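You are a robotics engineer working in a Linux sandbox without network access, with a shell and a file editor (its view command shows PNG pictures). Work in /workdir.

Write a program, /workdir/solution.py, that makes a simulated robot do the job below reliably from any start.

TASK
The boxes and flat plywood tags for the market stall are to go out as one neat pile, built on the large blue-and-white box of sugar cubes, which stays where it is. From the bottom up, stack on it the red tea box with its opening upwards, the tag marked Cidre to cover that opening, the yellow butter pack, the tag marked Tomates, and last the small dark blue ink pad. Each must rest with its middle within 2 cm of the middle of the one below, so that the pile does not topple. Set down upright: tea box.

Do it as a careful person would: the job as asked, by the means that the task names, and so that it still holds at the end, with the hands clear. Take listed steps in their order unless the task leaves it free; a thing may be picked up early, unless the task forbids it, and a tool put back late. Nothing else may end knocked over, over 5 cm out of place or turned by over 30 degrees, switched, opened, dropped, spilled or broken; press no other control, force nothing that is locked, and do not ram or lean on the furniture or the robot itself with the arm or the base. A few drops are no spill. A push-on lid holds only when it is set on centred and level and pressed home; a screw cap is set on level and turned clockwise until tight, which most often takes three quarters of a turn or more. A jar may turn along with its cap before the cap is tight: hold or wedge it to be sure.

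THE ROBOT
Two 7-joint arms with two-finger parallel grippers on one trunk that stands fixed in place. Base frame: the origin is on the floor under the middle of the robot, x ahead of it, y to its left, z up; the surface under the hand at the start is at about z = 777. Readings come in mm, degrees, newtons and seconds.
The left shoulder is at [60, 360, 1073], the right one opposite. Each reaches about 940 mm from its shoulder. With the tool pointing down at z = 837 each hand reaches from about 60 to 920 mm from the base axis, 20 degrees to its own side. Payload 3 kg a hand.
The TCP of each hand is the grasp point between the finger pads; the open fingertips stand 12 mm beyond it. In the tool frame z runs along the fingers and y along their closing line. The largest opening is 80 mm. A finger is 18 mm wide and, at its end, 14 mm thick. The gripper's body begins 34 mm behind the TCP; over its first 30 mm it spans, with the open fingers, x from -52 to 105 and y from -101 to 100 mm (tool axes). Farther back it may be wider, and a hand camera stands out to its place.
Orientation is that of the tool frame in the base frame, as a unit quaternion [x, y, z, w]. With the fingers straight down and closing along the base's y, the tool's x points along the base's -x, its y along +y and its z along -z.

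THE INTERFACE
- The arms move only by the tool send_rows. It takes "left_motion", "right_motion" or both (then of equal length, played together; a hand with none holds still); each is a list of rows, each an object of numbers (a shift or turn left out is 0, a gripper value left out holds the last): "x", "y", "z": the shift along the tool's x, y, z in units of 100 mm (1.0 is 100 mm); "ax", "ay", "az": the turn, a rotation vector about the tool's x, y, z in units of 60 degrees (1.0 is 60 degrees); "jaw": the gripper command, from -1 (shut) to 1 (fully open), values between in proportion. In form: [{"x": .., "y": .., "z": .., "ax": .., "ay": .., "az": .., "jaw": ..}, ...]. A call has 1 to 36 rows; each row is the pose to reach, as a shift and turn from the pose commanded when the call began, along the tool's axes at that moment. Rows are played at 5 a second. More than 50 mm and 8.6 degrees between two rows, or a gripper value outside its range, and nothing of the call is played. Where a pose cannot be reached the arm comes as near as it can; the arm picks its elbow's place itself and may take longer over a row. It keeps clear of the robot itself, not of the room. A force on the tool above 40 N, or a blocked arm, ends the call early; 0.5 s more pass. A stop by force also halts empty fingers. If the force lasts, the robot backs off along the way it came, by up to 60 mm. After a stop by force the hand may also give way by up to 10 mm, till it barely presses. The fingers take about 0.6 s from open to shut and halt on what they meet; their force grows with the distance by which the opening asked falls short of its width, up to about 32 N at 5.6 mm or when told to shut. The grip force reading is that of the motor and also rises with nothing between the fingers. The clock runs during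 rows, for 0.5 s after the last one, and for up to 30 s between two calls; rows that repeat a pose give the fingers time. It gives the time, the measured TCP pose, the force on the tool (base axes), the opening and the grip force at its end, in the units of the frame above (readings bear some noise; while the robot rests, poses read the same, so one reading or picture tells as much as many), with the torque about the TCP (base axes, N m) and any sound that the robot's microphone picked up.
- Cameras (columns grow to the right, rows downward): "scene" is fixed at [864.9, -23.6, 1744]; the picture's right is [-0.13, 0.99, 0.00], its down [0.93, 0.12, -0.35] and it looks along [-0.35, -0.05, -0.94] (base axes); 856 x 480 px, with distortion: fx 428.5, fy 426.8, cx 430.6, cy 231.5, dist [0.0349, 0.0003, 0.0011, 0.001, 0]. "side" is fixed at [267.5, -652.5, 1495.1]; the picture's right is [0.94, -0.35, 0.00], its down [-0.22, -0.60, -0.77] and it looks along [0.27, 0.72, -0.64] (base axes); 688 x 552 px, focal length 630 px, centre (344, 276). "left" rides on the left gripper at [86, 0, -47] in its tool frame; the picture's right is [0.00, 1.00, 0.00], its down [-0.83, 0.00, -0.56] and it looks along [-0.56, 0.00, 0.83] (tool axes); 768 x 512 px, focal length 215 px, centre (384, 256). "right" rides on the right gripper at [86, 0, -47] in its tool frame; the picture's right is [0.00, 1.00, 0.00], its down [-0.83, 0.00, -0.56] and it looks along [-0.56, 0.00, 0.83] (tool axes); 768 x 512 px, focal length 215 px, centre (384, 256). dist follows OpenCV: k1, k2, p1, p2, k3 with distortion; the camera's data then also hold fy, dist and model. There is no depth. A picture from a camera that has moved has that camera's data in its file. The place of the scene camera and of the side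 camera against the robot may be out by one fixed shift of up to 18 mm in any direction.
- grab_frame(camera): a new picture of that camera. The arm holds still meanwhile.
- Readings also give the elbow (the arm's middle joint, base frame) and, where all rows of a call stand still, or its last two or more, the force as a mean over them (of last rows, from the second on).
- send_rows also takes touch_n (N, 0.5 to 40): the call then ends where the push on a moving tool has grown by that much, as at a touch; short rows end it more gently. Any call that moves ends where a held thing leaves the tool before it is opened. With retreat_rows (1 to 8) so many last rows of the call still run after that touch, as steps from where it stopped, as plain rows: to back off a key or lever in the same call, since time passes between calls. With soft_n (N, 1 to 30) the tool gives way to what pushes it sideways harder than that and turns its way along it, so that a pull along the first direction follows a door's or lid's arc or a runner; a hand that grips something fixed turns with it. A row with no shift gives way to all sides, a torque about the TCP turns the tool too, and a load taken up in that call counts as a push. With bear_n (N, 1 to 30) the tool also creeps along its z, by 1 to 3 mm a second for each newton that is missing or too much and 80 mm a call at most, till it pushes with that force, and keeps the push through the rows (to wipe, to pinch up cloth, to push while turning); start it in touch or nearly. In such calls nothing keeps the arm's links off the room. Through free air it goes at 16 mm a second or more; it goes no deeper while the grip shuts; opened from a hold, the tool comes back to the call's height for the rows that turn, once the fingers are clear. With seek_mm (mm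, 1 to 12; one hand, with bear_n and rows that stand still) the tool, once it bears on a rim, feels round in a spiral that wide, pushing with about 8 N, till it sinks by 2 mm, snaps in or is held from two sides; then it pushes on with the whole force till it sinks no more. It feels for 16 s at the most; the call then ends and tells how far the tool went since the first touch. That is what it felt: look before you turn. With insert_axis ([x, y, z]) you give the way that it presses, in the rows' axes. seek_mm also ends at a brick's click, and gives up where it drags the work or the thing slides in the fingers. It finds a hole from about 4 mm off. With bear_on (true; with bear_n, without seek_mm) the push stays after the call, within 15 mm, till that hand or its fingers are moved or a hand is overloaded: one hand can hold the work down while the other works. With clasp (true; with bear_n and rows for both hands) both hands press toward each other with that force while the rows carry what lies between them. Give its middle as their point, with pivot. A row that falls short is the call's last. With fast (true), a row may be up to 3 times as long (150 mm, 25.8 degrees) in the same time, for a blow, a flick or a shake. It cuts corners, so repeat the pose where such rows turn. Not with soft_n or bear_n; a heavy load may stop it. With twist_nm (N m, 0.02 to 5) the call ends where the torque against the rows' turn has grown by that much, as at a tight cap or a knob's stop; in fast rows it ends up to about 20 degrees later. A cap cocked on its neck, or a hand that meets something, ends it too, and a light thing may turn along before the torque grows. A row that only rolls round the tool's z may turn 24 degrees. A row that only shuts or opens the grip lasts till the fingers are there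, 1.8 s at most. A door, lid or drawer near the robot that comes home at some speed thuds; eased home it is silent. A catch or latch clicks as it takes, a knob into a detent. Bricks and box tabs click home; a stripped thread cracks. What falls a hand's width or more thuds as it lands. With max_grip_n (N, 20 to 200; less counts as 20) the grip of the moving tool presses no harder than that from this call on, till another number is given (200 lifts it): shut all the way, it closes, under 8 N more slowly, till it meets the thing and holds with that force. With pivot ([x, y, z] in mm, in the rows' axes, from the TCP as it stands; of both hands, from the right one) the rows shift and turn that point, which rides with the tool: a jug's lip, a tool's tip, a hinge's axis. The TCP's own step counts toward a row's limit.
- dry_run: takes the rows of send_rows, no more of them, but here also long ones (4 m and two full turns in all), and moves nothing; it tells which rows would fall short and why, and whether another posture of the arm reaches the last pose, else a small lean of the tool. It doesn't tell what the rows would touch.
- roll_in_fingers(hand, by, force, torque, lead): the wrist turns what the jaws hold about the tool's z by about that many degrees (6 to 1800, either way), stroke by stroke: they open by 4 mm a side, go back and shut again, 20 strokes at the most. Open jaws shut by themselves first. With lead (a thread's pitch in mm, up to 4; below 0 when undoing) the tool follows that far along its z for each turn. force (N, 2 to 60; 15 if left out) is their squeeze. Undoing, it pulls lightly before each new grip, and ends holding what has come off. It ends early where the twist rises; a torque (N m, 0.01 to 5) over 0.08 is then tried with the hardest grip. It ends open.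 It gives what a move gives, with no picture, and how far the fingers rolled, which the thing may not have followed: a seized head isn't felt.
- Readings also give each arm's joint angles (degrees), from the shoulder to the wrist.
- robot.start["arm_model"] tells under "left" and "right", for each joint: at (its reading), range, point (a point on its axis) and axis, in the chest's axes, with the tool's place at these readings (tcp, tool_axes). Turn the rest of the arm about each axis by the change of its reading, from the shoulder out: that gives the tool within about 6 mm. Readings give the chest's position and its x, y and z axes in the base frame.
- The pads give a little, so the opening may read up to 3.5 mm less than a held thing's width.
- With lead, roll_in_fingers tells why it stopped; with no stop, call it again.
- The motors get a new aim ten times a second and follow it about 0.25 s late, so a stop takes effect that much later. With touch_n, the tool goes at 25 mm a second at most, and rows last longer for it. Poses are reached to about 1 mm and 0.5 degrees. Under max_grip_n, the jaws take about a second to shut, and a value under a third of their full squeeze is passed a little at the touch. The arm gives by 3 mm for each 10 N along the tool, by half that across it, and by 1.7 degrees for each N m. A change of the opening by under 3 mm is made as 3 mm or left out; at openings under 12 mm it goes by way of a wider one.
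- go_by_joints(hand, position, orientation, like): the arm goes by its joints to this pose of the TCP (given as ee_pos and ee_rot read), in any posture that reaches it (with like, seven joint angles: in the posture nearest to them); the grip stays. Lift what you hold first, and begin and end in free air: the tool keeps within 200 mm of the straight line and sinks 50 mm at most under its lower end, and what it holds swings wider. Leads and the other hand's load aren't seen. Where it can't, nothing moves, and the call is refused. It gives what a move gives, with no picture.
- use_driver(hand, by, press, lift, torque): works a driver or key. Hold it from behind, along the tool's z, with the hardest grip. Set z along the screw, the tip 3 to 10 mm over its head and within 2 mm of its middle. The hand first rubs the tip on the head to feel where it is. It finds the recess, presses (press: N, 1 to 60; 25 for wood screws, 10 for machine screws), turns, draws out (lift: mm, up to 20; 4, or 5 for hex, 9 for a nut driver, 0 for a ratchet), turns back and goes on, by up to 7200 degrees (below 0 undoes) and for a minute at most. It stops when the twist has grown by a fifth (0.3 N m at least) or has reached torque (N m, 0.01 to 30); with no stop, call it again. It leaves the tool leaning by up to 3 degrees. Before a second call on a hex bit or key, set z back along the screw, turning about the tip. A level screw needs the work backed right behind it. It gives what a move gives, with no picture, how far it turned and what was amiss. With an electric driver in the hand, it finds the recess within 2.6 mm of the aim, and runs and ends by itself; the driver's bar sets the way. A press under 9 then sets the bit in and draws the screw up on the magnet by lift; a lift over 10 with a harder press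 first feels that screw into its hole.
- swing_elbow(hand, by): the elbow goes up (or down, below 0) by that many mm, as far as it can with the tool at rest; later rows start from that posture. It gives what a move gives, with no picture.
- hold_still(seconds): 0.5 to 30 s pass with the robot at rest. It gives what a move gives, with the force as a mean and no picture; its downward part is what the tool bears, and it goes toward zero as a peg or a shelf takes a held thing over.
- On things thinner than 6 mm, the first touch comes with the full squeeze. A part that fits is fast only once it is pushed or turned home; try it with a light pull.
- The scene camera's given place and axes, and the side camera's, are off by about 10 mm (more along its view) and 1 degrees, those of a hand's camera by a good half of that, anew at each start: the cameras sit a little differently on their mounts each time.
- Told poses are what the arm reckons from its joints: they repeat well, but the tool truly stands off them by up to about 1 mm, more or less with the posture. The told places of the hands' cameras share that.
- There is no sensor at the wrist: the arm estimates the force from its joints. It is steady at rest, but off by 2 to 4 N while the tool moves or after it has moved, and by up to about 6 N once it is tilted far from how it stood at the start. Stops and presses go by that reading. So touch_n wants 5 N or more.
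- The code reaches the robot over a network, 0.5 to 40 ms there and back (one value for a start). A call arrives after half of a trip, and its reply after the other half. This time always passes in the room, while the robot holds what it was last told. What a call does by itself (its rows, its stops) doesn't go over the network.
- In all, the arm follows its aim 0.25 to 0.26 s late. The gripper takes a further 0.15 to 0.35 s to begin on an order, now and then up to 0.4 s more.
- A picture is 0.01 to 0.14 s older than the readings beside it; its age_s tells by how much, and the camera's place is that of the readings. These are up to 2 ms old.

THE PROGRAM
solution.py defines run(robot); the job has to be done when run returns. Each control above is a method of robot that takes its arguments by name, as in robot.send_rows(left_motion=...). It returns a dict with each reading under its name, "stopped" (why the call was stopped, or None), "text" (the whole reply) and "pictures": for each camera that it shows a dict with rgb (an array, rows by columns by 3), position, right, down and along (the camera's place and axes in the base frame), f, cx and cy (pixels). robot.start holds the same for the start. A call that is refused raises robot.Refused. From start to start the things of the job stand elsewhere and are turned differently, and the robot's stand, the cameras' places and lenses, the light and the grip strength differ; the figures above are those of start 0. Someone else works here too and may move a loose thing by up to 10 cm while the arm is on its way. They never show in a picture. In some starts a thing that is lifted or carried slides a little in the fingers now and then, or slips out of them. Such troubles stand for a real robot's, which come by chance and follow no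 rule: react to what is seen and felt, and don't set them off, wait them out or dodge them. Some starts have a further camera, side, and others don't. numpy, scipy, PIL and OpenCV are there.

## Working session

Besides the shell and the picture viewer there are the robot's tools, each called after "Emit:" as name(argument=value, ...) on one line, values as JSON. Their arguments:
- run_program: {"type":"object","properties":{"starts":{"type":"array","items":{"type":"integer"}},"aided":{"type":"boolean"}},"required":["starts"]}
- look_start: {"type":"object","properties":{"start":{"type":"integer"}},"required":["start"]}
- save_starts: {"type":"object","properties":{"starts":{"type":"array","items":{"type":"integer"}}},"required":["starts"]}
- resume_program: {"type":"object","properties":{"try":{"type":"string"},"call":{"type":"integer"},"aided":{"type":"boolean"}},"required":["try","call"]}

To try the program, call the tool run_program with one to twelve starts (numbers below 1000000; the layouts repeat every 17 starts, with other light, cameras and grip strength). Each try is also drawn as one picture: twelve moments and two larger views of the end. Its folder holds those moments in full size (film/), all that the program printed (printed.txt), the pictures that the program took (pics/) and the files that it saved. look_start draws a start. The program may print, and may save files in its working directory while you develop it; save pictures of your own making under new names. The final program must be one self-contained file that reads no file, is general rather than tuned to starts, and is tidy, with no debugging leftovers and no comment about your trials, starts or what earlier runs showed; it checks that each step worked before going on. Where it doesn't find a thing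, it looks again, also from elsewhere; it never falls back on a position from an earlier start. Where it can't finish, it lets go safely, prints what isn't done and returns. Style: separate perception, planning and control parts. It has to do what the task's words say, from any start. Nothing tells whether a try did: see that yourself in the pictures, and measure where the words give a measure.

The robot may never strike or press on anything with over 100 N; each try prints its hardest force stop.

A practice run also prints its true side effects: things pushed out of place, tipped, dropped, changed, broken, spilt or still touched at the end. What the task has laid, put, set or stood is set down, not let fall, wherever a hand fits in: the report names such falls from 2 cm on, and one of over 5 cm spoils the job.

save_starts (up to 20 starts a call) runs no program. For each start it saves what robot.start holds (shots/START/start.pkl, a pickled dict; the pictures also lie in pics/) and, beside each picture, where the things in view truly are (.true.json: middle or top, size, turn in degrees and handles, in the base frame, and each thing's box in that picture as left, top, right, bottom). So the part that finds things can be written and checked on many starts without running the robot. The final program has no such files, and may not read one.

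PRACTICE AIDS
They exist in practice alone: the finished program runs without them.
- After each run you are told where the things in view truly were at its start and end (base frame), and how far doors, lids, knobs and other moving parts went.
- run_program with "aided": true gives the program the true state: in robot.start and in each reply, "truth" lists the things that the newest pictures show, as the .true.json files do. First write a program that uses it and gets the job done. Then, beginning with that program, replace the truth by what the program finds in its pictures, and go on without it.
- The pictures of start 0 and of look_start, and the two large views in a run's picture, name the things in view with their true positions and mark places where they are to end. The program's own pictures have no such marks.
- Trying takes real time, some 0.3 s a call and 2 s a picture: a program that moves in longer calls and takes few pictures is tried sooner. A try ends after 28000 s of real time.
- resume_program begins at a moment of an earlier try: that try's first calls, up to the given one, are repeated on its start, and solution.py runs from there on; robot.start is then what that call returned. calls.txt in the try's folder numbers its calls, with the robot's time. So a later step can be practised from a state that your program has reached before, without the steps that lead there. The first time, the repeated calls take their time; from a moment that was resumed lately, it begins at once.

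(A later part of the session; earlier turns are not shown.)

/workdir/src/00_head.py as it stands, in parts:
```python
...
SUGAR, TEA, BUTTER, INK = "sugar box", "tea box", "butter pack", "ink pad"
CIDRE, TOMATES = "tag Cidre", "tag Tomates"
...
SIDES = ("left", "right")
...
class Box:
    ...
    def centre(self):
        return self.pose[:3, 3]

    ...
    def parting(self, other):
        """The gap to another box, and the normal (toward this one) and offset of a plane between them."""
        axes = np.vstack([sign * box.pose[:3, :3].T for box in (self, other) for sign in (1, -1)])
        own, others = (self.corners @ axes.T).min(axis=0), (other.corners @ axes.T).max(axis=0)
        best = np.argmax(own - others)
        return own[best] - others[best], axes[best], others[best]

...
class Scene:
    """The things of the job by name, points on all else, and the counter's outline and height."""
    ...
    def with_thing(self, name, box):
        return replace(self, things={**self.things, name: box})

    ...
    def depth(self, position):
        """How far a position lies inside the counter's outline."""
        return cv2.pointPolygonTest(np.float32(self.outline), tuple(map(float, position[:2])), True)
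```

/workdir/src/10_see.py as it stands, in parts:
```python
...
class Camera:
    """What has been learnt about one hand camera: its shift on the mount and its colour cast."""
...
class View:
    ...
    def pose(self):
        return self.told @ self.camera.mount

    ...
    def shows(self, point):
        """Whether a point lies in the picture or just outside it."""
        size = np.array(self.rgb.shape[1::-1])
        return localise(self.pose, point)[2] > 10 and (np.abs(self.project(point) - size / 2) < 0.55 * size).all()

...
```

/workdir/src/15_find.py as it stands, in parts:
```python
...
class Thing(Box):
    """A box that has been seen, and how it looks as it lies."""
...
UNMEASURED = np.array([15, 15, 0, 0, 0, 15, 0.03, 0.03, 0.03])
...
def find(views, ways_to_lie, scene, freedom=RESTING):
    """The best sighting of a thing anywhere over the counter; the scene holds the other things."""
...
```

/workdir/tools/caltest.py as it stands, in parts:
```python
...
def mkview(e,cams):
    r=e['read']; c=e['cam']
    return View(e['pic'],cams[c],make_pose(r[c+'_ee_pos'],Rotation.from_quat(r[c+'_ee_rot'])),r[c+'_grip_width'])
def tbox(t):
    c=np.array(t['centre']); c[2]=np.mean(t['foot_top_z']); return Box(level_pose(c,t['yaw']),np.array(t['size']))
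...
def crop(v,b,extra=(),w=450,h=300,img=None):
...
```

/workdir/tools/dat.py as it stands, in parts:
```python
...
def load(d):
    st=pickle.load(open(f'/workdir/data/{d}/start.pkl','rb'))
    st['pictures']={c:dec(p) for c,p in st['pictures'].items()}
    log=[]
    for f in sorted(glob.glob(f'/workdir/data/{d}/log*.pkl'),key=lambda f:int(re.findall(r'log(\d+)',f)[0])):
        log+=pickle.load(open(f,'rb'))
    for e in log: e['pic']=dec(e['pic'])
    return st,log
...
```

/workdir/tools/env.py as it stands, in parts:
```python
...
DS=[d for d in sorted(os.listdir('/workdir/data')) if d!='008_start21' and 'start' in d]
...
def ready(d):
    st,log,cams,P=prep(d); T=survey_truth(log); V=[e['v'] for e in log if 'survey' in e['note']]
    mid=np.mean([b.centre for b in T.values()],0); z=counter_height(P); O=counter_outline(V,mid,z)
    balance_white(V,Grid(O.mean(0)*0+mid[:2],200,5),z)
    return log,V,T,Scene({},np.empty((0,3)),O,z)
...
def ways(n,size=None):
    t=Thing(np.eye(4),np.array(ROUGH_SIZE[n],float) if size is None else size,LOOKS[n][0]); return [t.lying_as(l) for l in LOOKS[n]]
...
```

```bash
cd /workdir && cat src/20_plan.py
```

```text
# ---------------------------------------------------------------------------
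# Planning
# ---------------------------------------------------------------------------

FULL_OPENING = 80.0
TIP_BEYOND, FINGER_HALF_WIDTH, FINGER_THICKNESS = 12.5, 9.0, 14.0
WRIST_BEHIND, WRIST_ASIDE = 207.0, 88.0
WRIST_NEAREST, WRIST_FARTHEST = 212.0, 708.0
OUTWARD = {"left": 1.0, "right": -1.0}
BODY = slice(3, None)
HOVER = 65.0
LEAST_CLEARANCE = 2.5
PUSH_RUN_UP = 5.0
REMOVAL_COST, PUSH_COST, BLOCKED_COST = 1.3, 2.0, 20.0


def hand_parts(opening):
    """Boxes (low and high corner, tool frame) that hold the half of a hand with y > 0."""
    gap = opening / 2
    return (
        ((-FINGER_HALF_WIDTH, gap, -8), (FINGER_HALF_WIDTH, gap + FINGER_THICKNESS, TIP_BEYOND)),
        ((-10, gap, -16), (10, gap + 20, -8)),
        ((-11, gap, -36), (11, gap + 26, -16)),
        ((-23, -101, -60), (23, 101, -34)),
        ((-33, -104, -140), (33, 104, -60)),
        ((-55, -90, -230), (55, 90, -100)),
        ((-53, -18, -100), (107, 18, -42)),
    )


def clearance(pose, opening, points, parts=slice(None)):
    """How far a hand at this pose stays from the points, up to 15 mm."""
    local = localise(pose, points)
    local[:, 1] = np.abs(local[:, 1])
    room = 15.0
    for low, high in hand_parts(opening)[parts]:
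        close = local[(local[:, 2] < high[2] + room) & (local[:, 1] < high[1] + room)]
        room = box_distance(close, low, high).min(initial=room)
    return room


def hand_surface(parts=slice(None), spacing=20):
    """Points all over the open hand, in its tool frame."""
    half = np.vstack([Box(make_pose(np.add(low, high) / 2), np.subtract(high, low)).surface(spacing)
                      for low, high in hand_parts(FULL_OPENING)[parts]])
    return np.vstack([half, half * (1, -1, 1)])


def tip_depth(lean):
    """How far the lowest point of the fingers lies under the TCP."""
    lean = np.radians(lean)
    return TIP_BEYOND * np.cos(lean) + FINGER_HALF_WIDTH * abs(np.sin(lean))


@dataclass(frozen=True)
class Reach:
    """Where one arm can bring its tool, judged by the place of its wrist."""

    side: str
    shoulder: np.ndarray
    roll_range: tuple

    def _wrist_offsets(self, poses):
        """From the shoulder to the wrist, and the direction from there to the tool's axis."""
        axis = poses[..., :3, 2]
        arm = poses[..., :3, 3] - WRIST_BEHIND * axis - self.shoulder
        aside = unit(arm - (arm * axis).sum(-1, keepdims=True) * axis)
        return arm - WRIST_ASIDE * aside, aside

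    def wrist(self, poses):
        """The wrist's distance from the shoulder and the last joint's angle."""
        arm, aside = self._wrist_offsets(poses)
        roll = np.arctan2(-(aside * poses[..., :3, 1]).sum(-1), -(aside * poses[..., :3, 0]).sum(-1))
        middle = np.mean(self.roll_range)
        return np.linalg.norm(arm, axis=-1), middle + wrap(OUTWARD[self.side] * np.degrees(roll) - middle)

    def wrist_underside(self, pose):
        """Points of a level plate that the wrist's housings stay above."""
        plate = grid_points(np.arange(-120, 121, 40), np.arange(-120, 121, 40), (-60,))
        return self.shoulder + self._wrist_offsets(pose)[0] + plate[np.hypot(*plate.T[:2]) < 130]

    def cost(self, poses):
        """0 for an easy pose, more for a strained one, infinite out of reach."""
        span, roll = self.wrist(poses)
        from_other_shoulder = np.linalg.norm(self._wrist_offsets(poses)[0] + self.shoulder * (0, 2, 0), axis=-1)
        strain = (np.maximum(span - 660, 0) / 40 + np.maximum(290 - span, 0) / 50
                  + np.maximum(310 - from_other_shoulder, 0) / 50)
        allowed = ((span > WRIST_NEAREST) & (span < WRIST_FARTHEST)
                   & (roll > self.roll_range[0] + 12) & (roll < self.roll_range[1] - 12))
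        return np.where(allowed, strain ** 2 + (roll / 150) ** 4, np.inf)

    def work_cost(self, poses):
        """The cost of coming down on poses from above."""
        return np.maximum.reduce([self.cost(raised(poses, rise)) for rise in (0, HOVER, 110)])

    def bearing(self, position):
        return np.degrees(np.arctan2(*(position[:2] - self.shoulder[:2])[::-1]))

    def at_bearing(self, bearing, radius, height):
        return transform(level_pose((*self.shoulder[:2], 0), bearing), np.array([radius, 0, height]))

    def unwound_yaw(self, pose):
        """The tool's yaw, counted so that the last joint can turn between any two."""
        middle = self.bearing(pose[:3, 3]) + OUTWARD[self.side] * np.mean(self.roll_range)
        return middle + wrap(tool_angles(pose)[0] - middle)

    def within(self, pose, margin=0.0):
        """The pose, moved toward or away from the shoulder until it is in reach."""
        outward = unit(pose[:2, 3] - self.shoulder[:2])
        for _ in range(6):
            span = self.wrist(pose)[0]
            wanted = np.clip(span, WRIST_NEAREST + margin, WRIST_FARTHEST - margin)
            pose = shifted(pose, outward * (wanted - span))
        return pose

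    def sweep(self, start, goal):
        """Poses from start to goal that stay in reach and turn the way the wrist allows."""
        ends = np.array([[*pose[:3, 3], self.unwound_yaw(pose), tool_angles(pose)[1]] for pose in (start, goal)])
        count = int(max(pose_gap(start, goal)[0] / 25, np.ptp(ends[:, 3]) / 15)) + 2
        between = [tool_pose(row[:3], *row[3:]) for row in np.linspace(*ends, count)[1:-1]]
        return [start, *map(self.within, between), goal]


@dataclass(frozen=True)
class Move:
    """One hand, going from the tool pose start to end, carries or pushes a thing to the pose goal."""

    name: str
    side: str
    start: np.ndarray
    end: np.ndarray
    goal: np.ndarray
    opening: float
    cost: float
    pushing: bool = False


def cheapest(moves, count=None):
    return sorted((move for move in moves if np.isfinite(move.cost)), key=lambda move: move.cost)[:count]


def is_thin(box):
    return box.size[2] < 6


def opening_for(box):
    return min(FULL_OPENING, box.size[1] + 14)


@functools.cache
def grips(length, width, height):
    """Tool poses in a thing's own frame that pinch it across, and their costs."""
    box = Box(np.eye(4), np.array([length, width, height]))
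    if is_thin(box):
        leans, easy_lean, tip_heights = (0, 6, -6, 12, -12), 7.0, (0.5,)
    else:
        leans, easy_lean = (0, 8, -8, 16, -16, 24, -24, 32, -32), 20.0
        tip_heights = (3.5, 7.0) if height < 36 else (height - 32, height - 26, height - 20)
    body = hand_surface(BODY, 300)
    poses, costs = [], []
    for yaw, share, lean, tip in itertools.product((0, 180), np.linspace(-0.32, 0.32, 9), leans, tip_heights):
        pose = tool_pose((share * length, 0, tip + tip_depth(lean) - height / 2), yaw, lean)
        over_ground = transform(pose, body)[:, 2].min() + height / 2
        if over_ground > 8 and clearance(pose, FULL_OPENING, box.points, BODY) > 4:
            poses.append(pose)
            costs.append((share / 0.22) ** 2 + (lean / easy_lean) ** 2 + 0.3 * tip_heights.index(tip))
    return np.array(poses), np.array(costs)


def crowding_cost(pick, opening, obstacles):
    """The cost of a tool pose by how near the open hand comes to other things."""
    room = clearance(pick, opening, obstacles)
    return (max(10 - room, 0) / 4) ** 2 if room > LEAST_CLEARANCE else np.inf


def wrist_is_clear(reach, poses, obstacles):
    for plate in map(reach.wrist_underside, poses):
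        high = obstacles[obstacles[:, 2] > plate[0, 2]]
        if (np.linalg.norm(high[:, None, :2] - plate[:, :2], axis=-1) < 20).any():
            return False
    return True


def plan_transfers(scene, name, goals, reaches, count=1, crowded=True):
    """The best ways to carry a thing to one of the (pose, cost) goals, the best first."""
    box = scene.things[name]
    if not goals or box.size[1] > FULL_OPENING - 1:
        return []
    held, grip_costs = grips(*box.size)
    picks = box.pose @ held
    places = np.array([goal @ held for goal, _ in goals])
    costs = np.array([reach.work_cost(picks) + reach.work_cost(places)
                      + np.abs(reach.wrist(picks)[1] - reach.wrist(places)[1]) / 400 for reach in reaches])
    costs += grip_costs + np.array([[cost] for _, cost in goals])
    obstacles = scene.obstacles(name) if crowded else np.empty((0, 3))
    near = obstacles[np.linalg.norm(obstacles[:, :2] - box.centre[:2], axis=1) < 220]
    near = near[near[:, 2] > box.bottom + 2]
    opening, moves = opening_for(box), []
    for grip in np.argsort(costs.min(axis=(0, 1))):
        limit = moves[-1].cost if len(moves) == count else np.inf
        if costs[..., grip].min() >= limit:
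            break
        for reach, by_goal in zip(reaches, costs[..., grip] + crowding_cost(picks[grip], opening, near)):
            index = by_goal.argmin()
            if by_goal[index] < limit:
                goal, place = goals[index][0], places[index, grip]
                room = clearance(place, opening, obstacles[obstacles[:, 2] > box.at(goal).bottom + 2])
                if room > LEAST_CLEARANCE and wrist_is_clear(reach, (picks[grip], place), obstacles):
                    moves.append(Move(name, reach.side, picks[grip], place, goal, opening, by_goal[index]))
        moves = cheapest(moves, count)
    return moves


def pose_on(below, box, yaw):
    return level_pose((*below.centre[:2], below.top + box.size[2] / 2), yaw)


def stacking_goals(scene, name, reaches):
    """(pose, cost) for each way that a thing may lie on the pile."""
    box, below = scene.things[name], scene.things[BELOW[name]]
    if name == CIDRE:
        return [(pose_on(below, box, below.yaw + turn), 0.0) for turn in (0, 180)]
    goals = []
    for turn in range(0, 180, 15):
        cost = 0.0 if turn == 0 else 4.0 + abs(wrap(turn, 180)) / 30
        if name == TEA:
            cost += upper_layers_cost(scene, box.at(pose_on(below, box, below.yaw + turn)), reaches)
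        goals += [(pose_on(below, box, below.yaw + turn + end), cost) for end in (0, 180)]
    return goals


def upper_layers_cost(scene, below, reaches):
    """How hard it is to line up the rest of the pile with a tea box that stands so."""
    total = 0.0
    for name in filter(scene.things.__contains__, PILE[2:]):
        box = scene.things[name]
        goals = [(pose_on(below, box, below.yaw + end), 0.0) for end in (0, 180)]
        moves = plan_transfers(scene, name, goals, reaches, crowded=False)
        total += min([move.cost for move in moves] + [BLOCKED_COST])
        below = box.at(goals[0][0])
    return total


def footprint_room(box, obstacles):
    """How far the obstacles stay from a thing, as seen from above."""
    half = box.size[:2] / 2
    return box_distance(localise(box.pose, obstacles)[:, :2], -half, half).min(initial=99.0)


def is_safe_place(scene, position, margin):
    """Whether a position is that far from the counter's edges, and a hand's width from a wall behind it."""
    return scene.depth(position) >= margin and scene.depth(position[:2] + 110 * unit(position[:2])) > 0


def pushers(box, face, slant):
    """(tool pose, opening, cost) for each way to stand just behind one side face of a thing."""
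    depth, breadth = box.size[:2] / 2 if face % 180 == 0 else box.size[1::-1] / 2
    frame = level_pose((*box.centre[:2], box.bottom), box.yaw + face)
    aside = -depth * np.tan(np.radians(slant))
    height = TIP_BEYOND + (0.8 if is_thin(box) else 5.0)
    for turn, opening, cost in ((0, 24, 0), (180, 24, 0), (0, 0, 0.5), (180, 0, 0.5), (90, 0, 1), (270, 0, 1)):
        sideways = turn % 180 != 0
        thickness = (FINGER_THICKNESS if box.size[2] < 25 else 26) if sideways else FINGER_HALF_WIDTH + 2
        if abs(aside) + opening / 2 + 5 < breadth:
            position = transform(frame, np.array([-depth - thickness - PUSH_RUN_UP, aside, height]))
            yield tool_pose(position, box.yaw + face + turn), opening, cost + (slant / 25) ** 2


def pushes(scene, name, reaches):
    """Ways to push a thing along the counter without touching anything else."""
    box = scene.things[name]
    near = scene.obstacles(name)
    near = near[np.linalg.norm(near[:, :2] - box.centre[:2], axis=1) < 330]
    least_room = min(footprint_room(box, near) - 2, 3.0)
    least_depth = min(scene.depth(box.centre) - 2, 30.0)
    for face, slant in itertools.product((0, 90, 180, 270), (0, 15, -15)):
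        run_up = (PUSH_RUN_UP + 2) * level_pose((0, 0, 0), box.yaw + face)[:2, 0]
        way = level_pose((0, 0, 0), box.yaw + face + slant)[:2, 0]
        hands = [hand for hand in pushers(box, face, slant) if clearance(*hand[:2], near) > 4]
        for length in range(20, 141, 20):
            moved = box.at(shifted(box.pose, length * way))
            hands = [hand for hand in hands if clearance(shifted(hand[0], run_up + length * way), hand[1], near) > 4]
            if not hands or footprint_room(moved, near) < least_room:
                break
            for reach in reaches if is_safe_place(scene, moved.centre, least_depth) else ():
                moves = []
                for start, opening, cost in hands:
                    end = shifted(start, run_up + length * way)
                    cost += PUSH_COST + length / 80 + reach.work_cost(np.array([start, end])).max()
                    if wrist_is_clear(reach, (start, end), near):
                        moves.append(Move(name, reach.side, start, end, moved.pose, opening, cost, pushing=True))
                yield from cheapest(moves, 1)


def removals(scene, name, pile, reaches):
    """Ways to carry a thing to a place on the counter where it is easy to take later."""
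    box = scene.things[name]
    if not plan_transfers(scene, name, [(box.pose, 0.0)], reaches):
        return
    now, later = scene.obstacles(name), outlook(scene, name, pile).obstacles(name)
    middle_grip = tool_pose((0, 0, TIP_BEYOND - box.size[2] / 2), 0)
    goals = []
    for shift in grid_points(*[np.arange(-400, 401, 25)] * 2):
        goal = box.at(level_pose((*box.centre[:2] + shift, scene.floor + box.size[2] / 2), box.yaw))
        if is_safe_place(scene, goal.centre, 45) and (room := footprint_room(goal, now)) > 10:
            cost = goal.offset_from(box) / 300 + (max(40 - room, 0) / 25) ** 2
            goals.append((goal.pose, cost + crowding_cost(goal.pose @ middle_grip, FULL_OPENING, later)))
    goals.sort(key=lambda goal: goal[1])
    for first, last in itertools.pairwise((0, 1, 3, 6, 10, 16, 25, 40, 70, 140)):
        for reach in reaches:
            for move in plan_transfers(scene, name, goals[first:last], [reach]):
                yield replace(move, cost=REMOVAL_COST + move.cost / 2)


def outlook(scene, name, pile):
    """The scene when a thing's turn comes; pile holds the poses planned for it and the others."""
    for earlier in itertools.takewhile(lambda other: other != name, pile):
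        scene = scene.with_thing(earlier, scene.things[earlier].at(pile[earlier]))
    return scene


def stacking_cost(scene, name, pile, reaches):
    goals = [(pile[name] @ level_pose((0, 0, 0), turn), 0.0) for turn in (0, 180)]
    moves = plan_transfers(outlook(scene, name, pile), name, goals, reaches)
    return min([move.cost for move in moves] + [BLOCKED_COST])


def plan_pile(scene, names, reaches):
    """The pose that each of these things is to have on the pile."""
    pile = {}
    for name in names:
        goals = stacking_goals(scene, name, reaches)
        moves = plan_transfers(scene, name, goals, reaches, crowded=False)
        pile[name] = moves[0].goal if moves else goals[0][0]
        scene = scene.with_thing(name, scene.things[name].at(pile[name]))
    return pile


def plan_clearing(scene, names, reaches):
    """Moves on the counter that are worth making to free the things still to stack."""
    pile = plan_pile(scene, names, reaches)
    costs = {name: stacking_cost(scene, name, pile, reaches) for name in names}
    for hard in sorted((name for name in names if costs[name] > REMOVAL_COST + 1), key=costs.get, reverse=True):
        movers = [name for name in names if scene.things[name].offset_from(scene.things[hard]) < 130]
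        moves = [move for name in movers
                 for move in (*removals(scene, name, pile, reaches), *pushes(scene, name, reaches))]
        best = {}
        for move in cheapest(moves):
            limit = best[move.side].cost if move.side in best else costs[hard]
            after, cost = scene.with_thing(move.name, scene.things[move.name].at(move.goal)), move.cost
            for name in sorted(names, key=lambda name: name != hard):
                if cost < limit:
                    cost += max(stacking_cost(after, name, pile, reaches) - costs[name] * (name != hard), 0)
            if cost < limit:
                best[move.side] = replace(move, cost=cost)
        yield from cheapest(best.values())


def plan_route(reach, start, goal, obstacles, floor, load=None):
    """Waypoints up from start, over the obstacles and down to goal; load is in the tool frame."""
    outline = hand_surface() if load is None else np.vstack([hand_surface(), load.surface(15)])
    origin = obstacles[:, :2].min(axis=0) - 100
    cells = ((obstacles[:, :2] - origin) // 5).astype(int)
    tops = np.full(cells.max(axis=0) + 20, float(floor))
    np.maximum.at(tops, tuple(cells.T), obstacles[:, 2] + 20)
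    tops = ndimage.maximum_filter(tops, 11)
    sweep = reach.sweep(start, goal)
    heights = []
    for pose in sweep:
        points = np.vstack([transform(pose, outline), reach.wrist_underside(pose)])
        under = tops[tuple(np.clip((points[:, :2] - origin) // 5, 0, np.array(tops.shape) - 1).astype(int).T)]
        heights.append(pose[2, 3] + (under - points[:, 2]).max())
    heights = ndimage.maximum_filter1d(heights, 3)
    heights[[0, -1]] = np.maximum(heights[[0, -1]], (start[2, 3], goal[2, 3]))
    heights = np.minimum(np.maximum.accumulate(heights), np.maximum.accumulate(heights[::-1])[::-1])
    return [*(reach.within(raised(pose, height - pose[2, 3])) for pose, height in zip(sweep, heights)), goal]


def plan_parking(reach, other, work):
    """A pose high up near an arm's own shoulder, clear of the other arm at its work places."""
    links = np.vstack([np.linspace(other.shoulder[:2], place[:2], 12) for place in work])
    for bearing in OUTWARD[reach.side] * np.arange(0, 76, 15):
        position = reach.at_bearing(bearing, 350, reach.shoulder[2] + 60)
        if np.linalg.norm(links - position[:2], axis=1).min() > 300:
            break
    return tool_pose(position, bearing)
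```

```bash
cd /workdir && cat src/30_arm.py src/35_spy.py src/40_aided2.py
```

```text
# ---------------------------------------------------------------------------
# Control
# ---------------------------------------------------------------------------

MAX_ROWS, ROW_TURN = 36, 8.0
GRIP_FORCE = 20


def interpolate(start, waypoints, step):
    """Evenly paced poses along the waypoints, at most step and ROW_TURN apart."""
    poses = [start, *waypoints]
    gaps = np.array([pose_gap(a, b) for a, b in zip(poses, poses[1:])])
    marks = np.concatenate([[0], np.cumsum(np.max(gaps / (step, ROW_TURN), axis=1) + 1e-6)])
    rows = []
    for at in np.interp(np.linspace(0, marks[-1], int(marks[-1]) + 2)[1:], marks, range(len(poses))):
        index = min(int(at), len(poses) - 2)
        change = np.linalg.inv(poses[index]) @ poses[index + 1]
        share = at - index
        rows.append(poses[index] @ make_pose(share * change[:3, 3], Rotation.from_matrix(change[:3, :3]) ** share))
    return rows


class Arm:
    """Moves one hand and keeps its latest readings."""

    def __init__(self, robot, side):
        self.robot, self.side = robot, side
        model = robot.start["arm_model"][side]
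        shoulder = np.add(robot.start["chest position"], model["point"][0])
        self.reach = Reach(side, shoulder, tuple(model["range"][-1]))
        self._read(robot.start)
        self.aim = self.pose

    def _read(self, reply):
        self.pose = make_pose(reply[f"{self.side}_ee_pos"], Rotation.from_quat(reply[f"{self.side}_ee_rot"]))
        self.opening = reply[f"{self.side}_grip_width"]

    def _row(self, pose):
        change = np.linalg.inv(self.aim) @ pose
        turn = Rotation.from_matrix(change[:3, :3]).as_rotvec(degrees=True)
        return dict(zip(("x", "y", "z", "ax", "ay", "az"), map(float, (*change[:3, 3] / 100, *turn / 60))))

    def _play(self, poses, opening=None, **options):
        """Send poses as rows; tells why the arm stopped early, or None."""
        jaw = {} if opening is None else {"jaw": float(2 * opening / FULL_OPENING - 1)}
        while poses:
            batch = list(itertools.takewhile(lambda pose: pose_gap(self.aim, pose)[1] < 170, poses[:MAX_ROWS]))
            rows = [{**self._row(pose), **jaw} for pose in batch]
            reply = self.robot.send_rows(**{f"{self.side}_motion": rows}, **options)
            self._read(reply)
            distance, angle = pose_gap(self.pose, batch[-1])
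            followed = not reply["stopped"] and distance < 1.5 and angle < 1
            self.aim = batch[-1] if followed else self.pose
            if reply["stopped"]:
                return reply["stopped"]
            if distance > 6 or angle > 3:
                raise Setback(f"the {self.side} hand fell short by {distance:.0f} mm")
            poses = poses[len(batch):]
            if poses and not followed:
                poses = [batch[-1], *poses]
        return None

    def can_follow(self, waypoints):
        every = -(-len(waypoints) // MAX_ROWS)
        rows = [self._row(pose) for pose in waypoints[::-1][::every][::-1]]
        try:
            return "fall short" not in self.robot.dry_run(**{f"{self.side}_motion": rows})["text"]
        except self.robot.Refused:
            return False

    def move(self, waypoints, step=40.0, opening=None, **options):
        stop = self._play(interpolate(self.aim, waypoints, step), opening, **options)
        if stop:
            raise Setback(stop)

    def feel_toward(self, pose, step, force=5):
        """Go toward a pose until something is touched; tells whether it was."""
        stop = self._play(interpolate(self.aim, [pose], step), touch_n=force)
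        if stop and "as was asked" not in stop:
            raise Setback(stop)
        return stop is not None

    def skim(self, touched_z):
        """From a touch of the counter, lift the fingertips just clear of it."""
        for _ in range(6):
            error = touched_z + 0.8 - self.pose[2, 3]
            if abs(error) < 0.45:
                return
            self._play([raised(self.aim, np.clip(error, -0.7, 0.7))])

    def rise(self, height, step=20.0):
        self.move([self.reach.within(raised(self.aim, height))], step)

    def set_opening(self, opening):
        self._play([self.aim] * 2, opening, max_grip_n=GRIP_FORCE)


import pickle, time
LOG=[]
class Spy:
    def __init__(s,robot): s._r=robot; s.start=robot.start; s.Refused=robot.Refused; s.n=0; s.last=robot.start; s.truth=robot.start.get('truth')
    def __getattr__(s,k):
        f=getattr(s._r,k)
        def g(**kw):
            o=f(**kw); s.n+=1
            if 'time_s' in o: s.last=o
            if k=='send_rows':
                side='left' if 'left_motion' in kw else 'right'
                extra={a:b for a,b in o.items() if 'sound' in a or 'heard' in a}
                print(f"  #{s.n} t={o['time_s']} {side} n={len(kw[side+'_motion'])} {o[side+'_ee_pos']} F={o[side+'_wrist_force']} w={o[side+'_grip_width']} g={o[side+'_grip_force']} q={[round(q) for q in o[side+'_joint angles']]}",(o['stopped'] or '')[:130],extra or '')
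            if k=='dry_run' and 'every' not in o['text']: print('  dry',o['text'])
            if k=='grab_frame':
                s.truth=o.get('truth')
                c=kw['camera']; p=dict(o['pictures'][c]); p['rgb']=cv2.imencode('.png',p['rgb'])[1]
                LOG.append(dict(n=s.n,cam=c,pic=p,truth=s.truth,note=NOTE[0],read={a:b for a,b in s.last.items() if a not in('pictures','text','truth')}))
            return o
        return g
NOTE=['']

def save_log(robot):
    st=dict(robot.start); st['pictures']={c:{**p,'rgb':cv2.imencode('.png',p['rgb'])[1]} for c,p in st['pictures'].items()}
    pickle.dump(st,open('start.pkl','wb'))
    for i in range(0,len(LOG),20): pickle.dump(LOG[i:i+20],open(f'log{i//20}.pkl','wb'))
    print('\n'*3+' '*2500)

class Job:
    cur=None; side='left'
    def __init__(s,robot):
        s.robot=robot; s.arms={k:Arm(robot,k) for k in SIDES}; s.reaches=[a.reach for a in s.arms.values()]
        s.cams={k:Camera(np.eye(4),np.ones(3)) for k in SIDES}
        s.things={}; s.other={}; s.update(True); s.z=s.things[SUGAR].bottom; s.outline=None
    def update(s,first=False):
        tags=[t for t in s.robot.truth if 'tag' in t['name']]
        for t in s.robot.truth:
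            if 'size' not in t: continue
            c=np.array(t['centre']); c[2]=np.mean(t['foot_top_z'])
            b=Box(level_pose(c,t['yaw']),np.array(t['size'])); n=t['name']
            if 'tag' in n:
                if len(tags)==2: n=TAGS[tags.index(t)]
                elif not all(x in s.things for x in TAGS): continue
                else:
                    still=[x for x in TAGS if np.linalg.norm(s.things[x].centre-c)<4]
                    n=still[0] if still else s.cur if s.cur in TAGS else min(TAGS,key=lambda x:np.linalg.norm(s.things[x].centre-c))
            if n in PILE:
                if n in s.things and n!=s.cur and pose_gap(s.things[n].pose,b.pose)[0]>2: print('  !! MOVED',NOTE[0],n,s.things[n].centre,round(s.things[n].yaw),'->',t['centre'],t['yaw'],t['tilt'])
                s.things[n]=b
                if n==s.cur:
                    a=s.arms[s.side]; rel=np.linalg.inv(a.pose)@b.pose
                    print('   true',NOTE[0],t['centre'],t['yaw'],'tilt',t['tilt'],'in tool',rel[:3,3].round(1))
            elif any(k in n for k in('peg','stamp','ashtray')): s.other[(n,)+tuple((c[:2]//15).tolist())]=Box(b.pose,b.size+[0,14*('peg' in n),0])
    @property
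    def scene(s): return Scene(dict(s.things),np.vstack([np.empty((0,3))]+[b.points for b in s.other.values()]),s.outline,s.z)
    def look(s,arm,note):
        NOTE[0]=f'{s.cur}:{note}'; s.side=arm.side; p=s.robot.grab_frame(camera=arm.side)['pictures'][arm.side]; s.update()
        return View(p,s.cams[arm.side],arm.pose,arm.opening)
    def travel(s,arm,goal,but=None,load=None,step=40,opening=None):
        arm.move(plan_route(arm.reach,arm.aim,goal,s.scene.obstacles(but),s.z+(100 if load is None else 30),load),step,opening)
    def make_room(s,arm,work):
        o=s.arms['left' if arm.side=='right' else 'right']
        p=plan_parking(o.reach,arm.reach,[*work,arm.aim[:3,3]])
        if pose_gap(p,o.aim)[0]>10: s.travel(o,p)
    def survey(s):
        mid=np.mean([b.centre for b in s.things.values()],0); views=[]
        for arm in s.arms.values():
            r=arm.reach; b=r.bearing(mid); rad=np.clip(np.linalg.norm((mid-r.shoulder)[:2]),450,620)
            c=r.at_bearing(b,rad,s.z)
            s.make_room(arm,[c])
            for ahead,aside,h,yaw,lean in [(-30,0,290,0,0),(0,60,230,-65,0),(50,0,200,0,-22),(0,-60,230,65,0),(0,0,190,0,14)]:
                s.travel(arm,r.within(tool_pose(transform(level_pose(c,b),np.array([ahead,aside,h])),b+yaw,lean),20))
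                views.append(s.look(arm,'survey'))
        P=calibrate(views,mid,ROUGH_COUNTER_Z); P=P[abs(P[:,2]-s.z-1)<4]; P=P[cKDTree(P).query(P,2)[0][:,1]<4]
        s.outline=cv2.convexHull(np.float32(np.vstack([P,*[b.centre for b in s.things.values()]])[:,:2]))[:,0]
    def choose(s,moves):
        for m in moves:
            arm=s.arms[m.side]; name=m.name; box=s.things[name]
            print('PLAN',name,'PUSH' if m.pushing else '',m.side,'cost %.1f'%m.cost,'grip',localise(box.pose,m.start[:3,3]).round(),np.round(tool_angles(m.start)),np.round(tool_angles(m.end)),'by',(m.goal-box.pose)[:3,3].round(),m.opening)
            s.make_room(arm,[m.start[:3,3],m.end[:3,3]])
            way=arm.reach.sweep(arm.aim,raised(m.start,HOVER))[::-4][::-1]+[m.start]+arm.reach.sweep(raised(m.start,HOVER),raised(m.end,HOVER))[::-3][::-1]+[m.end]
            if arm.can_follow(way): return m
    def approach(s,name,m):
        box=s.things[name]; arm=s.arms[m.side]
        s.travel(arm,raised(m.start,HOVER),opening=m.opening)
        if abs(arm.opening-m.opening)>3: arm.set_opening(m.opening)
        s.look(arm,'hover')
        if pose_gap(s.things[name].pose,box.pose)[0]>2: print('  !! TARGET MOVED',name,box.centre,box.yaw,s.things[name].centre,s.things[name].yaw); return None,None
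        if arm.feel_toward(raised(m.start,6 if is_thin(box) else 0),5,7): raise Setback('touched early')
        if is_thin(box):
            arm.feel_toward(raised(m.start,-6),1.5); z=arm.pose[2,3]; arm.skim(z+.4*m.pushing); print('   touch at',z-m.start[2,3],'skim',arm.pose[2,3]-z)
        s.look(arm,'down')
        if pose_gap(s.things[name].pose,box.pose)[0]>2: print('  !! TARGET MOVED late',name,box.centre,s.things[name].centre)
        return arm,m
    def do(s,m,stack):
        name=s.cur=m.name; box=s.things[name]
        arm,m=s.approach(name,m)
        if not arm: return False
        if m.pushing:
            print('   push touched',arm.feel_toward(raised(m.end,arm.aim[2,3]-m.end[2,3]),5,8))
            arm.move([shifted(arm.aim,(*(-3*unit((m.end-m.start)[:2,3])),3))])
            arm.rise(HOVER); s.look(arm,'slid'); print('   PUSHED',(s.things[name].pose-m.goal)[:2,3].round(),s.things[name].yaw-box.yaw); return False
        arm.set_opening(0)
        if not -9<arm.opening-box.size[1]<4: raise Setback('grip')
        arm.rise(30,10); s.look(arm,'lifted')
        load=box.at(np.linalg.inv(arm.pose)@s.things[name].pose)
        place=m.goal@np.linalg.inv(load.pose)
        s.travel(arm,raised(place,30),name,load,25); s.look(arm,'above')
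        goal=pose_on(s.things[BELOW[name]],box,0) if stack else m.goal
        place=shifted(arm.aim,goal[:3,3]-s.things[name].centre)
        arm.move([raised(place,arm.aim[2,3]-place[2,3])],10)
        if not arm.feel_toward(raised(place,6),4): arm.feel_toward(raised(place,-5),1.2)
        print('   place touch',arm.pose[2,3]-place[2,3])
        s.look(arm,'set')
        arm.set_opening(m.opening); arm.rise(HOVER); s.look(arm,'released')
        print('   PLACED',name,(s.things[name].pose-goal)[:3,3].round())
        return stack and s.things[name].offset_from(s.things[BELOW[name]])<10
    def run(s):
        s.survey(); names=list(PILE[1:])
        for k in range(16):
            if not names: break
            try:
                m=s.choose(plan_clearing(s.scene,names,s.reaches)); stack=not m
                m=m or s.choose(plan_transfers(s.scene,names[0],stacking_goals(s.scene,names[0],s.reaches),s.reaches,8))
                if not m: print('NO PLAN',names[0]); return
                if s.do(m,stack): names.pop(0)
            except Setback as e:
                print('SETBACK',s.cur,e)
                arm=s.arms[s.side]; s.look(arm,'setback'); arm.set_opening(FULL_OPENING); arm.rise(70); s.look(arm,'setback2')
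def run(robot):
    try: Job(Spy(robot)).run()
    finally: save_log(robot)
```

```bash
cd /workdir && cat tools/env.py; echo ------; cat tools/findtest.py; echo -----; cat tools/keep.sh; echo ----; cat tools/ev.py; echo; cat tools/dat.py; ls data runs; df -h . | tail -1
```

```text
exec(open('/workdir/tools/caltest.py').read().replace("__name__=='__main__'","0"))
DS=[d for d in sorted(os.listdir('/workdir/data')) if d!='008_start21' and 'start' in d]
def tthings(truth):
    out={}; tags=[t for t in truth if 'tag' in t['name']]
    for t in truth:
        n=t['name']
        if 'tag' in n and len(tags)==2: n=TAGS[tags.index(t)]
        if n in PILE or 'tag' in n: out[n]=tbox(t)
    return out
def survey_truth(log):
    T={}
    for e in log:
        if 'survey' in e['note']: T.update({k:v for k,v in tthings(e['truth']).items() if k in PILE})
    return T
def ready(d):
    st,log,cams,P=prep(d); T=survey_truth(log); V=[e['v'] for e in log if 'survey' in e['note']]
    mid=np.mean([b.centre for b in T.values()],0); z=counter_height(P); O=counter_outline(V,mid,z)
    balance_white(V,Grid(O.mean(0)*0+mid[:2],200,5),z)
    return log,V,T,Scene({},np.empty((0,3)),O,z)
def err(b,t):
    e=localise(t.pose,b.centre); return '[%5.1f %5.1f %5.1f] yaw %5.1f tilt %4.1f'%(*e,wrap(b.yaw-t.yaw,180),b.tilt)
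def show(cl,b,t=None,scope=1.5,w=450,h=300,tint=False):
    v=cl.view; P=np.clip(v.project(b.corners),0,(768,460)); c=(P.min(0)+P.max(0))/2; k=min(w/(np.ptp(P[:,0])*1.3+9),h/(np.ptp(P[:,1])*1.3+9))
    A=np.array([[k,0,w/2-k*c[0]],[0,k,h/2-k*c[1]]]); f=lambda p:p@A[:,:2].T+A[:,2]
    src=np.uint8(np.clip(v.rgb/v.camera.white*120,0,255))[...,::-1].copy()
    if tint: src=cv2.merge([np.uint8(cl.tint*255)]*2+[np.uint8(255-cl.open*255)])
    im=cv2.warpAffine(src,A,(w,h),flags=cv2.INTER_CUBIC)
    for bb,col in [(t,(255,255,0)),(b,(0,255,0))]:
        if bb is None: continue
        px=v.project(transform(bb.pose,cl.look.vertices*bb.size)); Q=np.clip(f(px),-9000,9000)
        for i,j in border(cl.look.faces,px)|border(cl.look.tinted_faces,px): cv2.line(im,tuple(np.int32(Q[i]*16)),tuple(np.int32(Q[j]*16)),col,1,cv2.LINE_AA,4)
    _,_,p,s=cl.edges(b,scope)
    for q,w_ in zip(f(p),s): cv2.circle(im,tuple(np.int32(q*16)),28,(255,0,255) if w_>.1 else (0,0,255),-1,cv2.LINE_AA,4)
    return im
def th(n,b): return Thing(b.pose,np.array(b.size,float),LOOKS[n][0])
def ways(n,size=None):
    t=Thing(np.eye(4),np.array(ROUGH_SIZE[n],float) if size is None else size,LOOKS[n][0]); return [t.lying_as(l) for l in LOOKS[n]]
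def plot_scene(sc,V,others=(),k=1.9,px=385):
    g=Grid(np.mean([b.centre for b in sc.things.values()],0)+[30,20,0],px*k/2*1.15,k*1.15)
    S=np.array([v.from_above(v.rgb,g,sc.floor+1) for v in V]).astype(np.float32); M=np.array([v.from_above(v.unmasked,g,sc.floor+1) for v in V]); S[M==0]=np.nan
    im=np.uint8(np.clip(np.nan_to_num(np.nanmedian(S,0)),0,255))[...,::-1].copy(); f=lambda p:np.int32(((p[...,:2]-g.origin)/g.step).round())
    for p in sc.clutter: cv2.circle(im,tuple(f(p)),1,tuple(int(c) for c in JET[int(min((p[2]-sc.floor)*2+30,255))]),-1)
    cv2.polylines(im,[f(sc.outline)],True,(0,255,0))
    for b in sc.things.values(): cv2.polylines(im,[f(b.corners[[0,2,6,4]])],True,(0,255,0))
    for b in others: cv2.polylines(im,[f(b.corners[[0,2,6,4]])],True,(255,255,255))
    return im[:px,:px]
JET=cv2.applyColorMap(np.arange(256,dtype=np.uint8)[None],cv2.COLORMAP_JET)[0]
------
exec(open('/workdir/tools/env.py').read())
ims=[]
for d in DS:
    log,V,T,sc=ready(d); t0=time.time(); out=[]
    for n in (SUGAR,TEA,BUTTER,INK,CIDRE,TOMATES):
        s=find(V,ways(n),sc,UNMEASURED); tn=min(TAGS if n in TAGS else [n],key=lambda k:T[k].offset_from(s.thing))
        out.append('%s %.1f %.2f'%(tn[:5],np.linalg.norm(T[tn].centre-s.thing.centre),s.merit)+(' a%.2f'%(lettering_aspect(V,s.thing,sc) or 0) if n in TAGS else '')+(' TILT' if s.thing.tilt>0.01 else ''))
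        sc=sc.with_thing(n,s.thing)
    t1=time.time(); sc=replace(sc,clutter=find_clutter(V,sc))
    print(d[4:],' | '.join(out),'%.1fs %.1fs'%(t1-t0,time.time()-t1),len(sc.clutter))
    ims.append(plot_scene(sc,V,[tbox(t) for e in log[:10] for t in e['truth'] if 'size' in t and any(k in t['name'] for k in('peg','stamp','ashtray'))]))
cv2.imwrite('viz/m.png',np.vstack([np.hstack(ims[i:i+4]) for i in range(1,17,4)]))
-----
#!/bin/bash
for d in /workdir/runs/*_start*; do n=$(basename $d); if [ -f $d/log0.pkl ] && [ ! -d /workdir/data/$n ]; then mkdir /workdir/data/$n; mv $d/*.pkl /workdir/data/$n/; fi; done
----
import sys,re,numpy as np
for f in sys.argv[1:]:
    L=open(f+'/printed.txt').read().splitlines(); out=[]; down=None
    for i,l in enumerate(L):
        m=re.match(r'\s+true (.*):(\w+) \[.*\] \S+ tilt (\d+) in tool \[(.*)\]',l)
        if m:
            p=np.array(m[4].split(),float)
            if m[2]=='down': down=p
            if m[2] in('lifted','above') and (np.abs(p-down).max()>3 or int(m[3])>2): out.append(f'slide {m[1]} {m[2]} {(p-down).round(1)} tilt {m[3]}')
        elif any(k in l for k in('!!','SETBACK','NO PLAN','dry','limit')): out.append(l.strip()[:170])
    print(f[5:],len(out)); [print('   ',o) for o in out[:9]]

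import pickle,glob,cv2,numpy as np,re
def dec(p):
    p=dict(p); p['rgb']=cv2.imdecode(p['rgb'],1); return p
def load(d):
    st=pickle.load(open(f'/workdir/data/{d}/start.pkl','rb'))
    st['pictures']={c:dec(p) for c,p in st['pictures'].items()}
    log=[]
    for f in sorted(glob.glob(f'/workdir/data/{d}/log*.pkl'),key=lambda f:int(re.findall(r'log(\d+)',f)[0])):
        log+=pickle.load(open(f,'rb'))
    for e in log: e['pic']=dec(e['pic'])
    return st,log
def lab(e):
    im=e['pic']['rgb'][...,::-1].copy(); cv2.putText(im,f"{e['n']} {e['cam']} {e['note']}",(5,18),0,.6,(0,255,255),1); return im
data:
004_start0
004_start1
004_start16
004_start6
007_start20
007_start22
007_start23
007_start29
008_start21
008_start24
008_start25
008_start26
008_start27
008_start28
008_start30
008_start37
008_start39
008_start46
hand.pkl

runs:
002_start0
003_start2
004_start0
004_start1
004_start16
004_start6
005_start14
005_start31
006_start16
007_start20
007_start22
007_start23
007_start29
008_start21
008_start24
008_start25
008_start26
008_start27
008_start28
008_start30
008_start37
008_start39
008_start46
/dev/vda        252G  2.7G   79G   4% /
```

View /workdir/start0/pics/000_side.png

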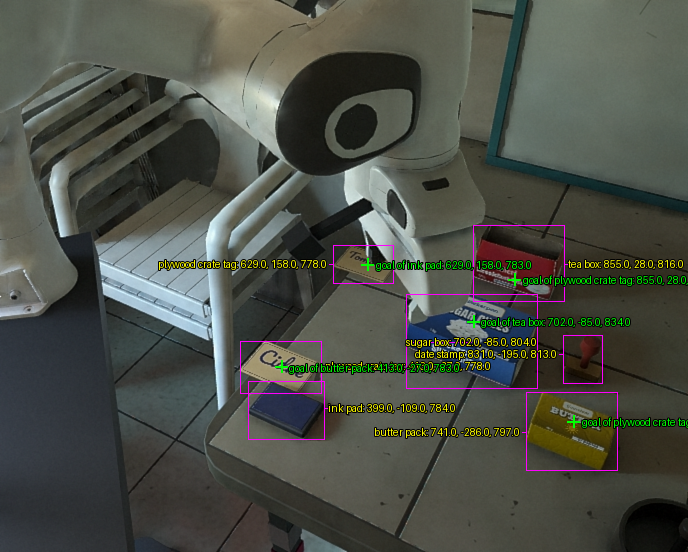

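```bash
cd /workdir && cat tools/caltest.py; cat > tools/mkcache.py <<'E'
exec(open('/workdir/tools/env.py').read())
import pickle
C={}
for d in DS:
    log,V,T,sc=ready(d)
    for n in (SUGAR,TEA,BUTTER,INK,CIDRE,TOMATES):
        sc=sc.with_thing(n,find(V,ways(n),sc,UNMEASURED).thing)
    cams={e['cam']:e['v'].camera for e in log}
    C[d]=dict(cams={k:(c.mount,c.white) for k,c in cams.items()},outline=sc.outline,floor=sc.floor,things={n:(b.pose,b.size) for n,b in sc.things.items()})
pickle.dump(C,open('data/cache.pkl','wb'))
E
time python3 tools/mkcache.py
```

```text
import sys,time; sys.path.insert(0,'/workdir/tools')
from dat import *; from mont import mont
exec(open('src/00_head.py').read()+open('src/10_see.py').read()+open('src/15_find.py').read())
np.set_printoptions(suppress=True,linewidth=160)
def mkview(e,cams):
    r=e['read']; c=e['cam']
    return View(e['pic'],cams[c],make_pose(r[c+'_ee_pos'],Rotation.from_quat(r[c+'_ee_rot'])),r[c+'_grip_width'])
def tbox(t):
    c=np.array(t['centre']); c[2]=np.mean(t['foot_top_z']); return Box(level_pose(c,t['yaw']),np.array(t['size']))
def draw(im,v,b,col,k=1):
    P=v.project(b.corners)
    for i in range(8):
        for j in(1,2,4):
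            if not i&j and abs(P).max()<3000: cv2.line(im,tuple(np.int32(((P[i]+.5)*k-.5)*16)),tuple(np.int32(((P[i|j]+.5)*k-.5)*16)),col,1,cv2.LINE_AA,4)
if __name__=='__main__':
  ims=[]
  for d in sys.argv[1:]:
    st,log=load(d); cams={s:Camera(np.eye(4),np.ones(3)) for s in SIDES}
    S=[e for e in log if 'survey' in e['note']]
    views=[mkview(e,cams) for e in S]
    T=[t for t in st['truth'] if 'size' in t and any(k in t['name'] for k in('tag','box','butter','ink'))]
    mid=np.mean([t['centre'] for t in T],0); z=T[0]['foot_top_z'][0]
    t0=time.time(); P=calibrate(views,mid,777.); print(d,time.time()-t0,len(P),'z hist',np.histogram(P[:,2]-z,np.arange(-5.5,7))[0])
    im=views[0].rgb[...,::-1].copy(); im[views[0].unmasked()==0]//=2
    for p in views[0].project(P[abs(P[:,2]-z)<2.5]): cv2.circle(im,tuple(np.int32(p)),2,(0,255,0),-1)
    ims.append(im)
    e=[e for e in log if e['note']=='tag Tomates:hover'][0]; v=mkview(e,cams); im=v.rgb[...,::-1].copy(); im[v.unmasked()==0]//=2
    for t in e['truth']:
        if 'size' in t: draw(im,v,tbox(t),(0,255,0))
    ims.append(im)
  mont(ims,'viz/m.png',2,768)
import os
def prep(d):
    st,log=load(d); cams={s:Camera(np.eye(4),np.ones(3)) for s in SIDES}
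    log=[e for e in log if e['cam'] in SIDES]
    for e in log: e['v']=mkview(e,cams)
    f=f'/workdir/data/{d}/cal.pkl'
    T=[t for e in log[:10] for t in e['truth'] if 'size' in t and any(k in t['name'] for k in('tag','box','butter','ink'))]
    if not os.path.exists(f):
        P=calibrate([e['v'] for e in log if 'survey' in e['note']],np.mean([t['centre'] for t in T],0),777.)
        pickle.dump(({s:c.mount for s,c in cams.items()},P),open(f,'wb'))
    M,P=pickle.load(open(f,'rb'))
    for s in SIDES: cams[s].mount=M[s]
    return st,log,cams,P
def crop(v,b,extra=(),w=450,h=300,img=None):
    P=v.project(b.corners); c=(P.min(0)+P.max(0))/2; k=min(w/(np.ptp(P[:,0])*1.3),h/(np.ptp(P[:,1])*1.3))
    A=np.array([[k,0,w/2-k*c[0]],[0,k,h/2-k*c[1]]])
    im=cv2.warpAffine(v.rgb[...,::-1].copy() if img is None else img,A,(w,h),flags=cv2.INTER_CUBIC)
    for bb,col in [(b,(0,255,0)),*extra]:
        Q=v.project(bb.corners)@A[:,:2].T+A[:,2]
        for i in range(8):
            for j in(1,2,4):
                if not i&j and abs(Q).max()<3000: cv2.line(im,tuple(np.int32(Q[i]*16)),tuple(np.int32(Q[i|j]*16)),col,1,cv2.LINE_AA,4)
    return im
real	1m34.871s
user	1m45.304s
sys	0m0.800s
```

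```bash
cd /workdir && cat >> tools/env.py <<'E'
def cached(d):
    import pickle
    C=pickle.load(open('/workdir/data/cache.pkl','rb'))[d]
    L=pickle.load(open(f'/workdir/data/{d}/log0.pkl','rb')); cams={k:Camera(*c) for k,c in C['cams'].items()}
    L=[e for e in L if 'survey' in e['note'] and e['cam'] in SIDES]
    for e in L: e['pic']=dec(e['pic'])
    V=[mkview(e,cams) for e in L]
    O={}
    for e in L:
        for t in e['truth']:
            if 'size' in t and any(k in t['name'] for k in('peg','stamp','ashtray')): O[(t['name'],)+tuple(np.round(np.array(t['centre'])/15))]=tbox(t)
    return V,Scene({n:Thing(p,s,LOOKS[n][0]) for n,(p,s) in C['things'].items()},np.empty((0,3)),C['outline'],C['floor']),O
E
cat > tools/stamp.py <<'E'
exec(open('/workdir/tools/env.py').read())
ims=[]
for d in DS[1:]:
    V,sc,O=cached(d)
    for key in('stamp','ashtray'):
        b=[b for k,b in O.items() if key in k[0]]
        if not b: print(d,'no',key); ims+=[np.zeros((150,190,3),np.uint8)]*2; continue
        b=b[0]; near=min((b.parting(t)[0],n) for n,t in sc.things.items() if n!=SUGAR)
        print(d,key,b.centre.round(),b.size,'depth %.0f'%sc.depth(b.centre),'nearest %.0f %s'%near,'views',sum(v.shows(b.centre) for v in V))
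        vs=sorted([v for v in V if v.shows(b.centre)],key=lambda v:np.linalg.norm(v.pose[:3,3]-b.centre))
        ims+=[crop(v,b,w=190,h=150) for v in (vs[0],vs[min(3,len(vs)-1)])]
cv2.imwrite('viz/m.png',np.vstack([np.hstack(ims[i:i+8]) for i in range(0,64,8)]))
E
python3 tools/stamp.py
```

```text
004_start1 stamp [769. 511. 807.] [50. 28. 72.] depth 186 nearest 16 tea box views 10
004_start1 ashtray [842. 102. 815.] [124. 124.  88.] depth 84 nearest 164 butter pack views 8
004_start16 stamp [936. -37. 805.] [50. 28. 72.] depth 186 nearest 60 tea box views 10
004_start16 ashtray [ 776. -412.  813.] [124. 124.  88.] depth 16 nearest 46 butter pack views 8
004_start6 stamp [922. -50. 807.] [50. 28. 72.] depth 259 nearest 156 tea box views 10
004_start6 ashtray [ 880. -349.  815.] [124. 124.  88.] depth 17 nearest 178 butter pack views 9
007_start20 stamp [ 775. -334.  807.] [50. 28. 72.] depth 187 nearest 99 butter pack views 10
007_start20 ashtray [ 720. -530.  815.] [124. 124.  88.] depth -8 nearest 40 butter pack views 8
007_start22 stamp [ 817. -154.  820.] [50. 28. 72.] depth 234 nearest 99 tea box views 10
007_start22 ashtray [ 734. -427.  828.] [124. 124.  88.] depth 36 nearest 178 butter pack views 8
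007_start23 stamp [922. -50. 807.] [50. 28. 72.] depth 242 nearest 156 tea box views 10
007_start23 ashtray [ 880. -349.  815.] [124. 124.  88.] depth 39 nearest 178 butter pack views 9
007_start29 stamp [660. 500. 824.] [50. 28. 72.] depth 187 nearest 212 butter pack views 10
007_start29 ashtray [783. 315. 832.] [124. 124.  88.] depth 82 nearest 105 butter pack views 9
008_start24 stamp [881. -86. 805.] [50. 28. 72.] depth 203 nearest 105 tea box views 10
008_start24 ashtray [ 780. -369.  813.] [124. 124.  88.] depth 42 nearest 23 butter pack views 7
008_start25 stamp [ 777. -253.  806.] [50. 28. 72.] depth 191 nearest 42 tea box views 10
008_start25 ashtray [ 696. -482.  814.] [124. 124.  88.] depth -32 nearest 67 butter pack views 9
008_start26 stamp [806. 382. 822.] [50. 28. 72.] depth 139 nearest 197 butter pack views 10
008_start26 ashtray [896. 157. 830.] [124. 124.  88.] depth 33 nearest 149 butter pack views 9
008_start27 stamp [753. 551. 822.] [50. 28. 72.] depth 152 nearest 41 tea box views 9
008_start27 ashtray [835. 160. 830.] [124. 124.  88.] depth 82 nearest 39 butter pack views 9
008_start28 stamp [773. 397. 805.] [50. 28. 72.] depth 193 nearest 228 butter pack views 10
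008_start28 ashtray [860. 201. 813.] [124. 124.  88.] depth 88 nearest 199 butter pack views 9
008_start30 stamp [772. 399. 810.] [50. 28. 72.] depth 98 nearest 162 butter pack views 10
008_start30 ashtray [822. 148. 818.] [124. 124.  88.] depth 68 nearest 57 butter pack views 9
008_start37 stamp [ 775. -334.  807.] [50. 28. 72.] depth 196 nearest 100 butter pack views 10
008_start37 ashtray [ 720. -530.  815.] [124. 124.  88.] depth -1 nearest 39 butter pack views 9
008_start39 stamp [ 817. -154.  820.] [50. 28. 72.] depth 239 nearest 98 tea box views 10
008_start39 ashtray [ 734. -427.  828.] [124. 124.  88.] depth 24 nearest 177 butter pack views 8
008_start46 stamp [660. 500. 824.] [50. 28. 72.] depth 188 nearest 211 butter pack views 10
008_start46 ashtray [783. 315. 832.] [124. 124.  88.] depth 84 nearest 106 butter pack views 9
```

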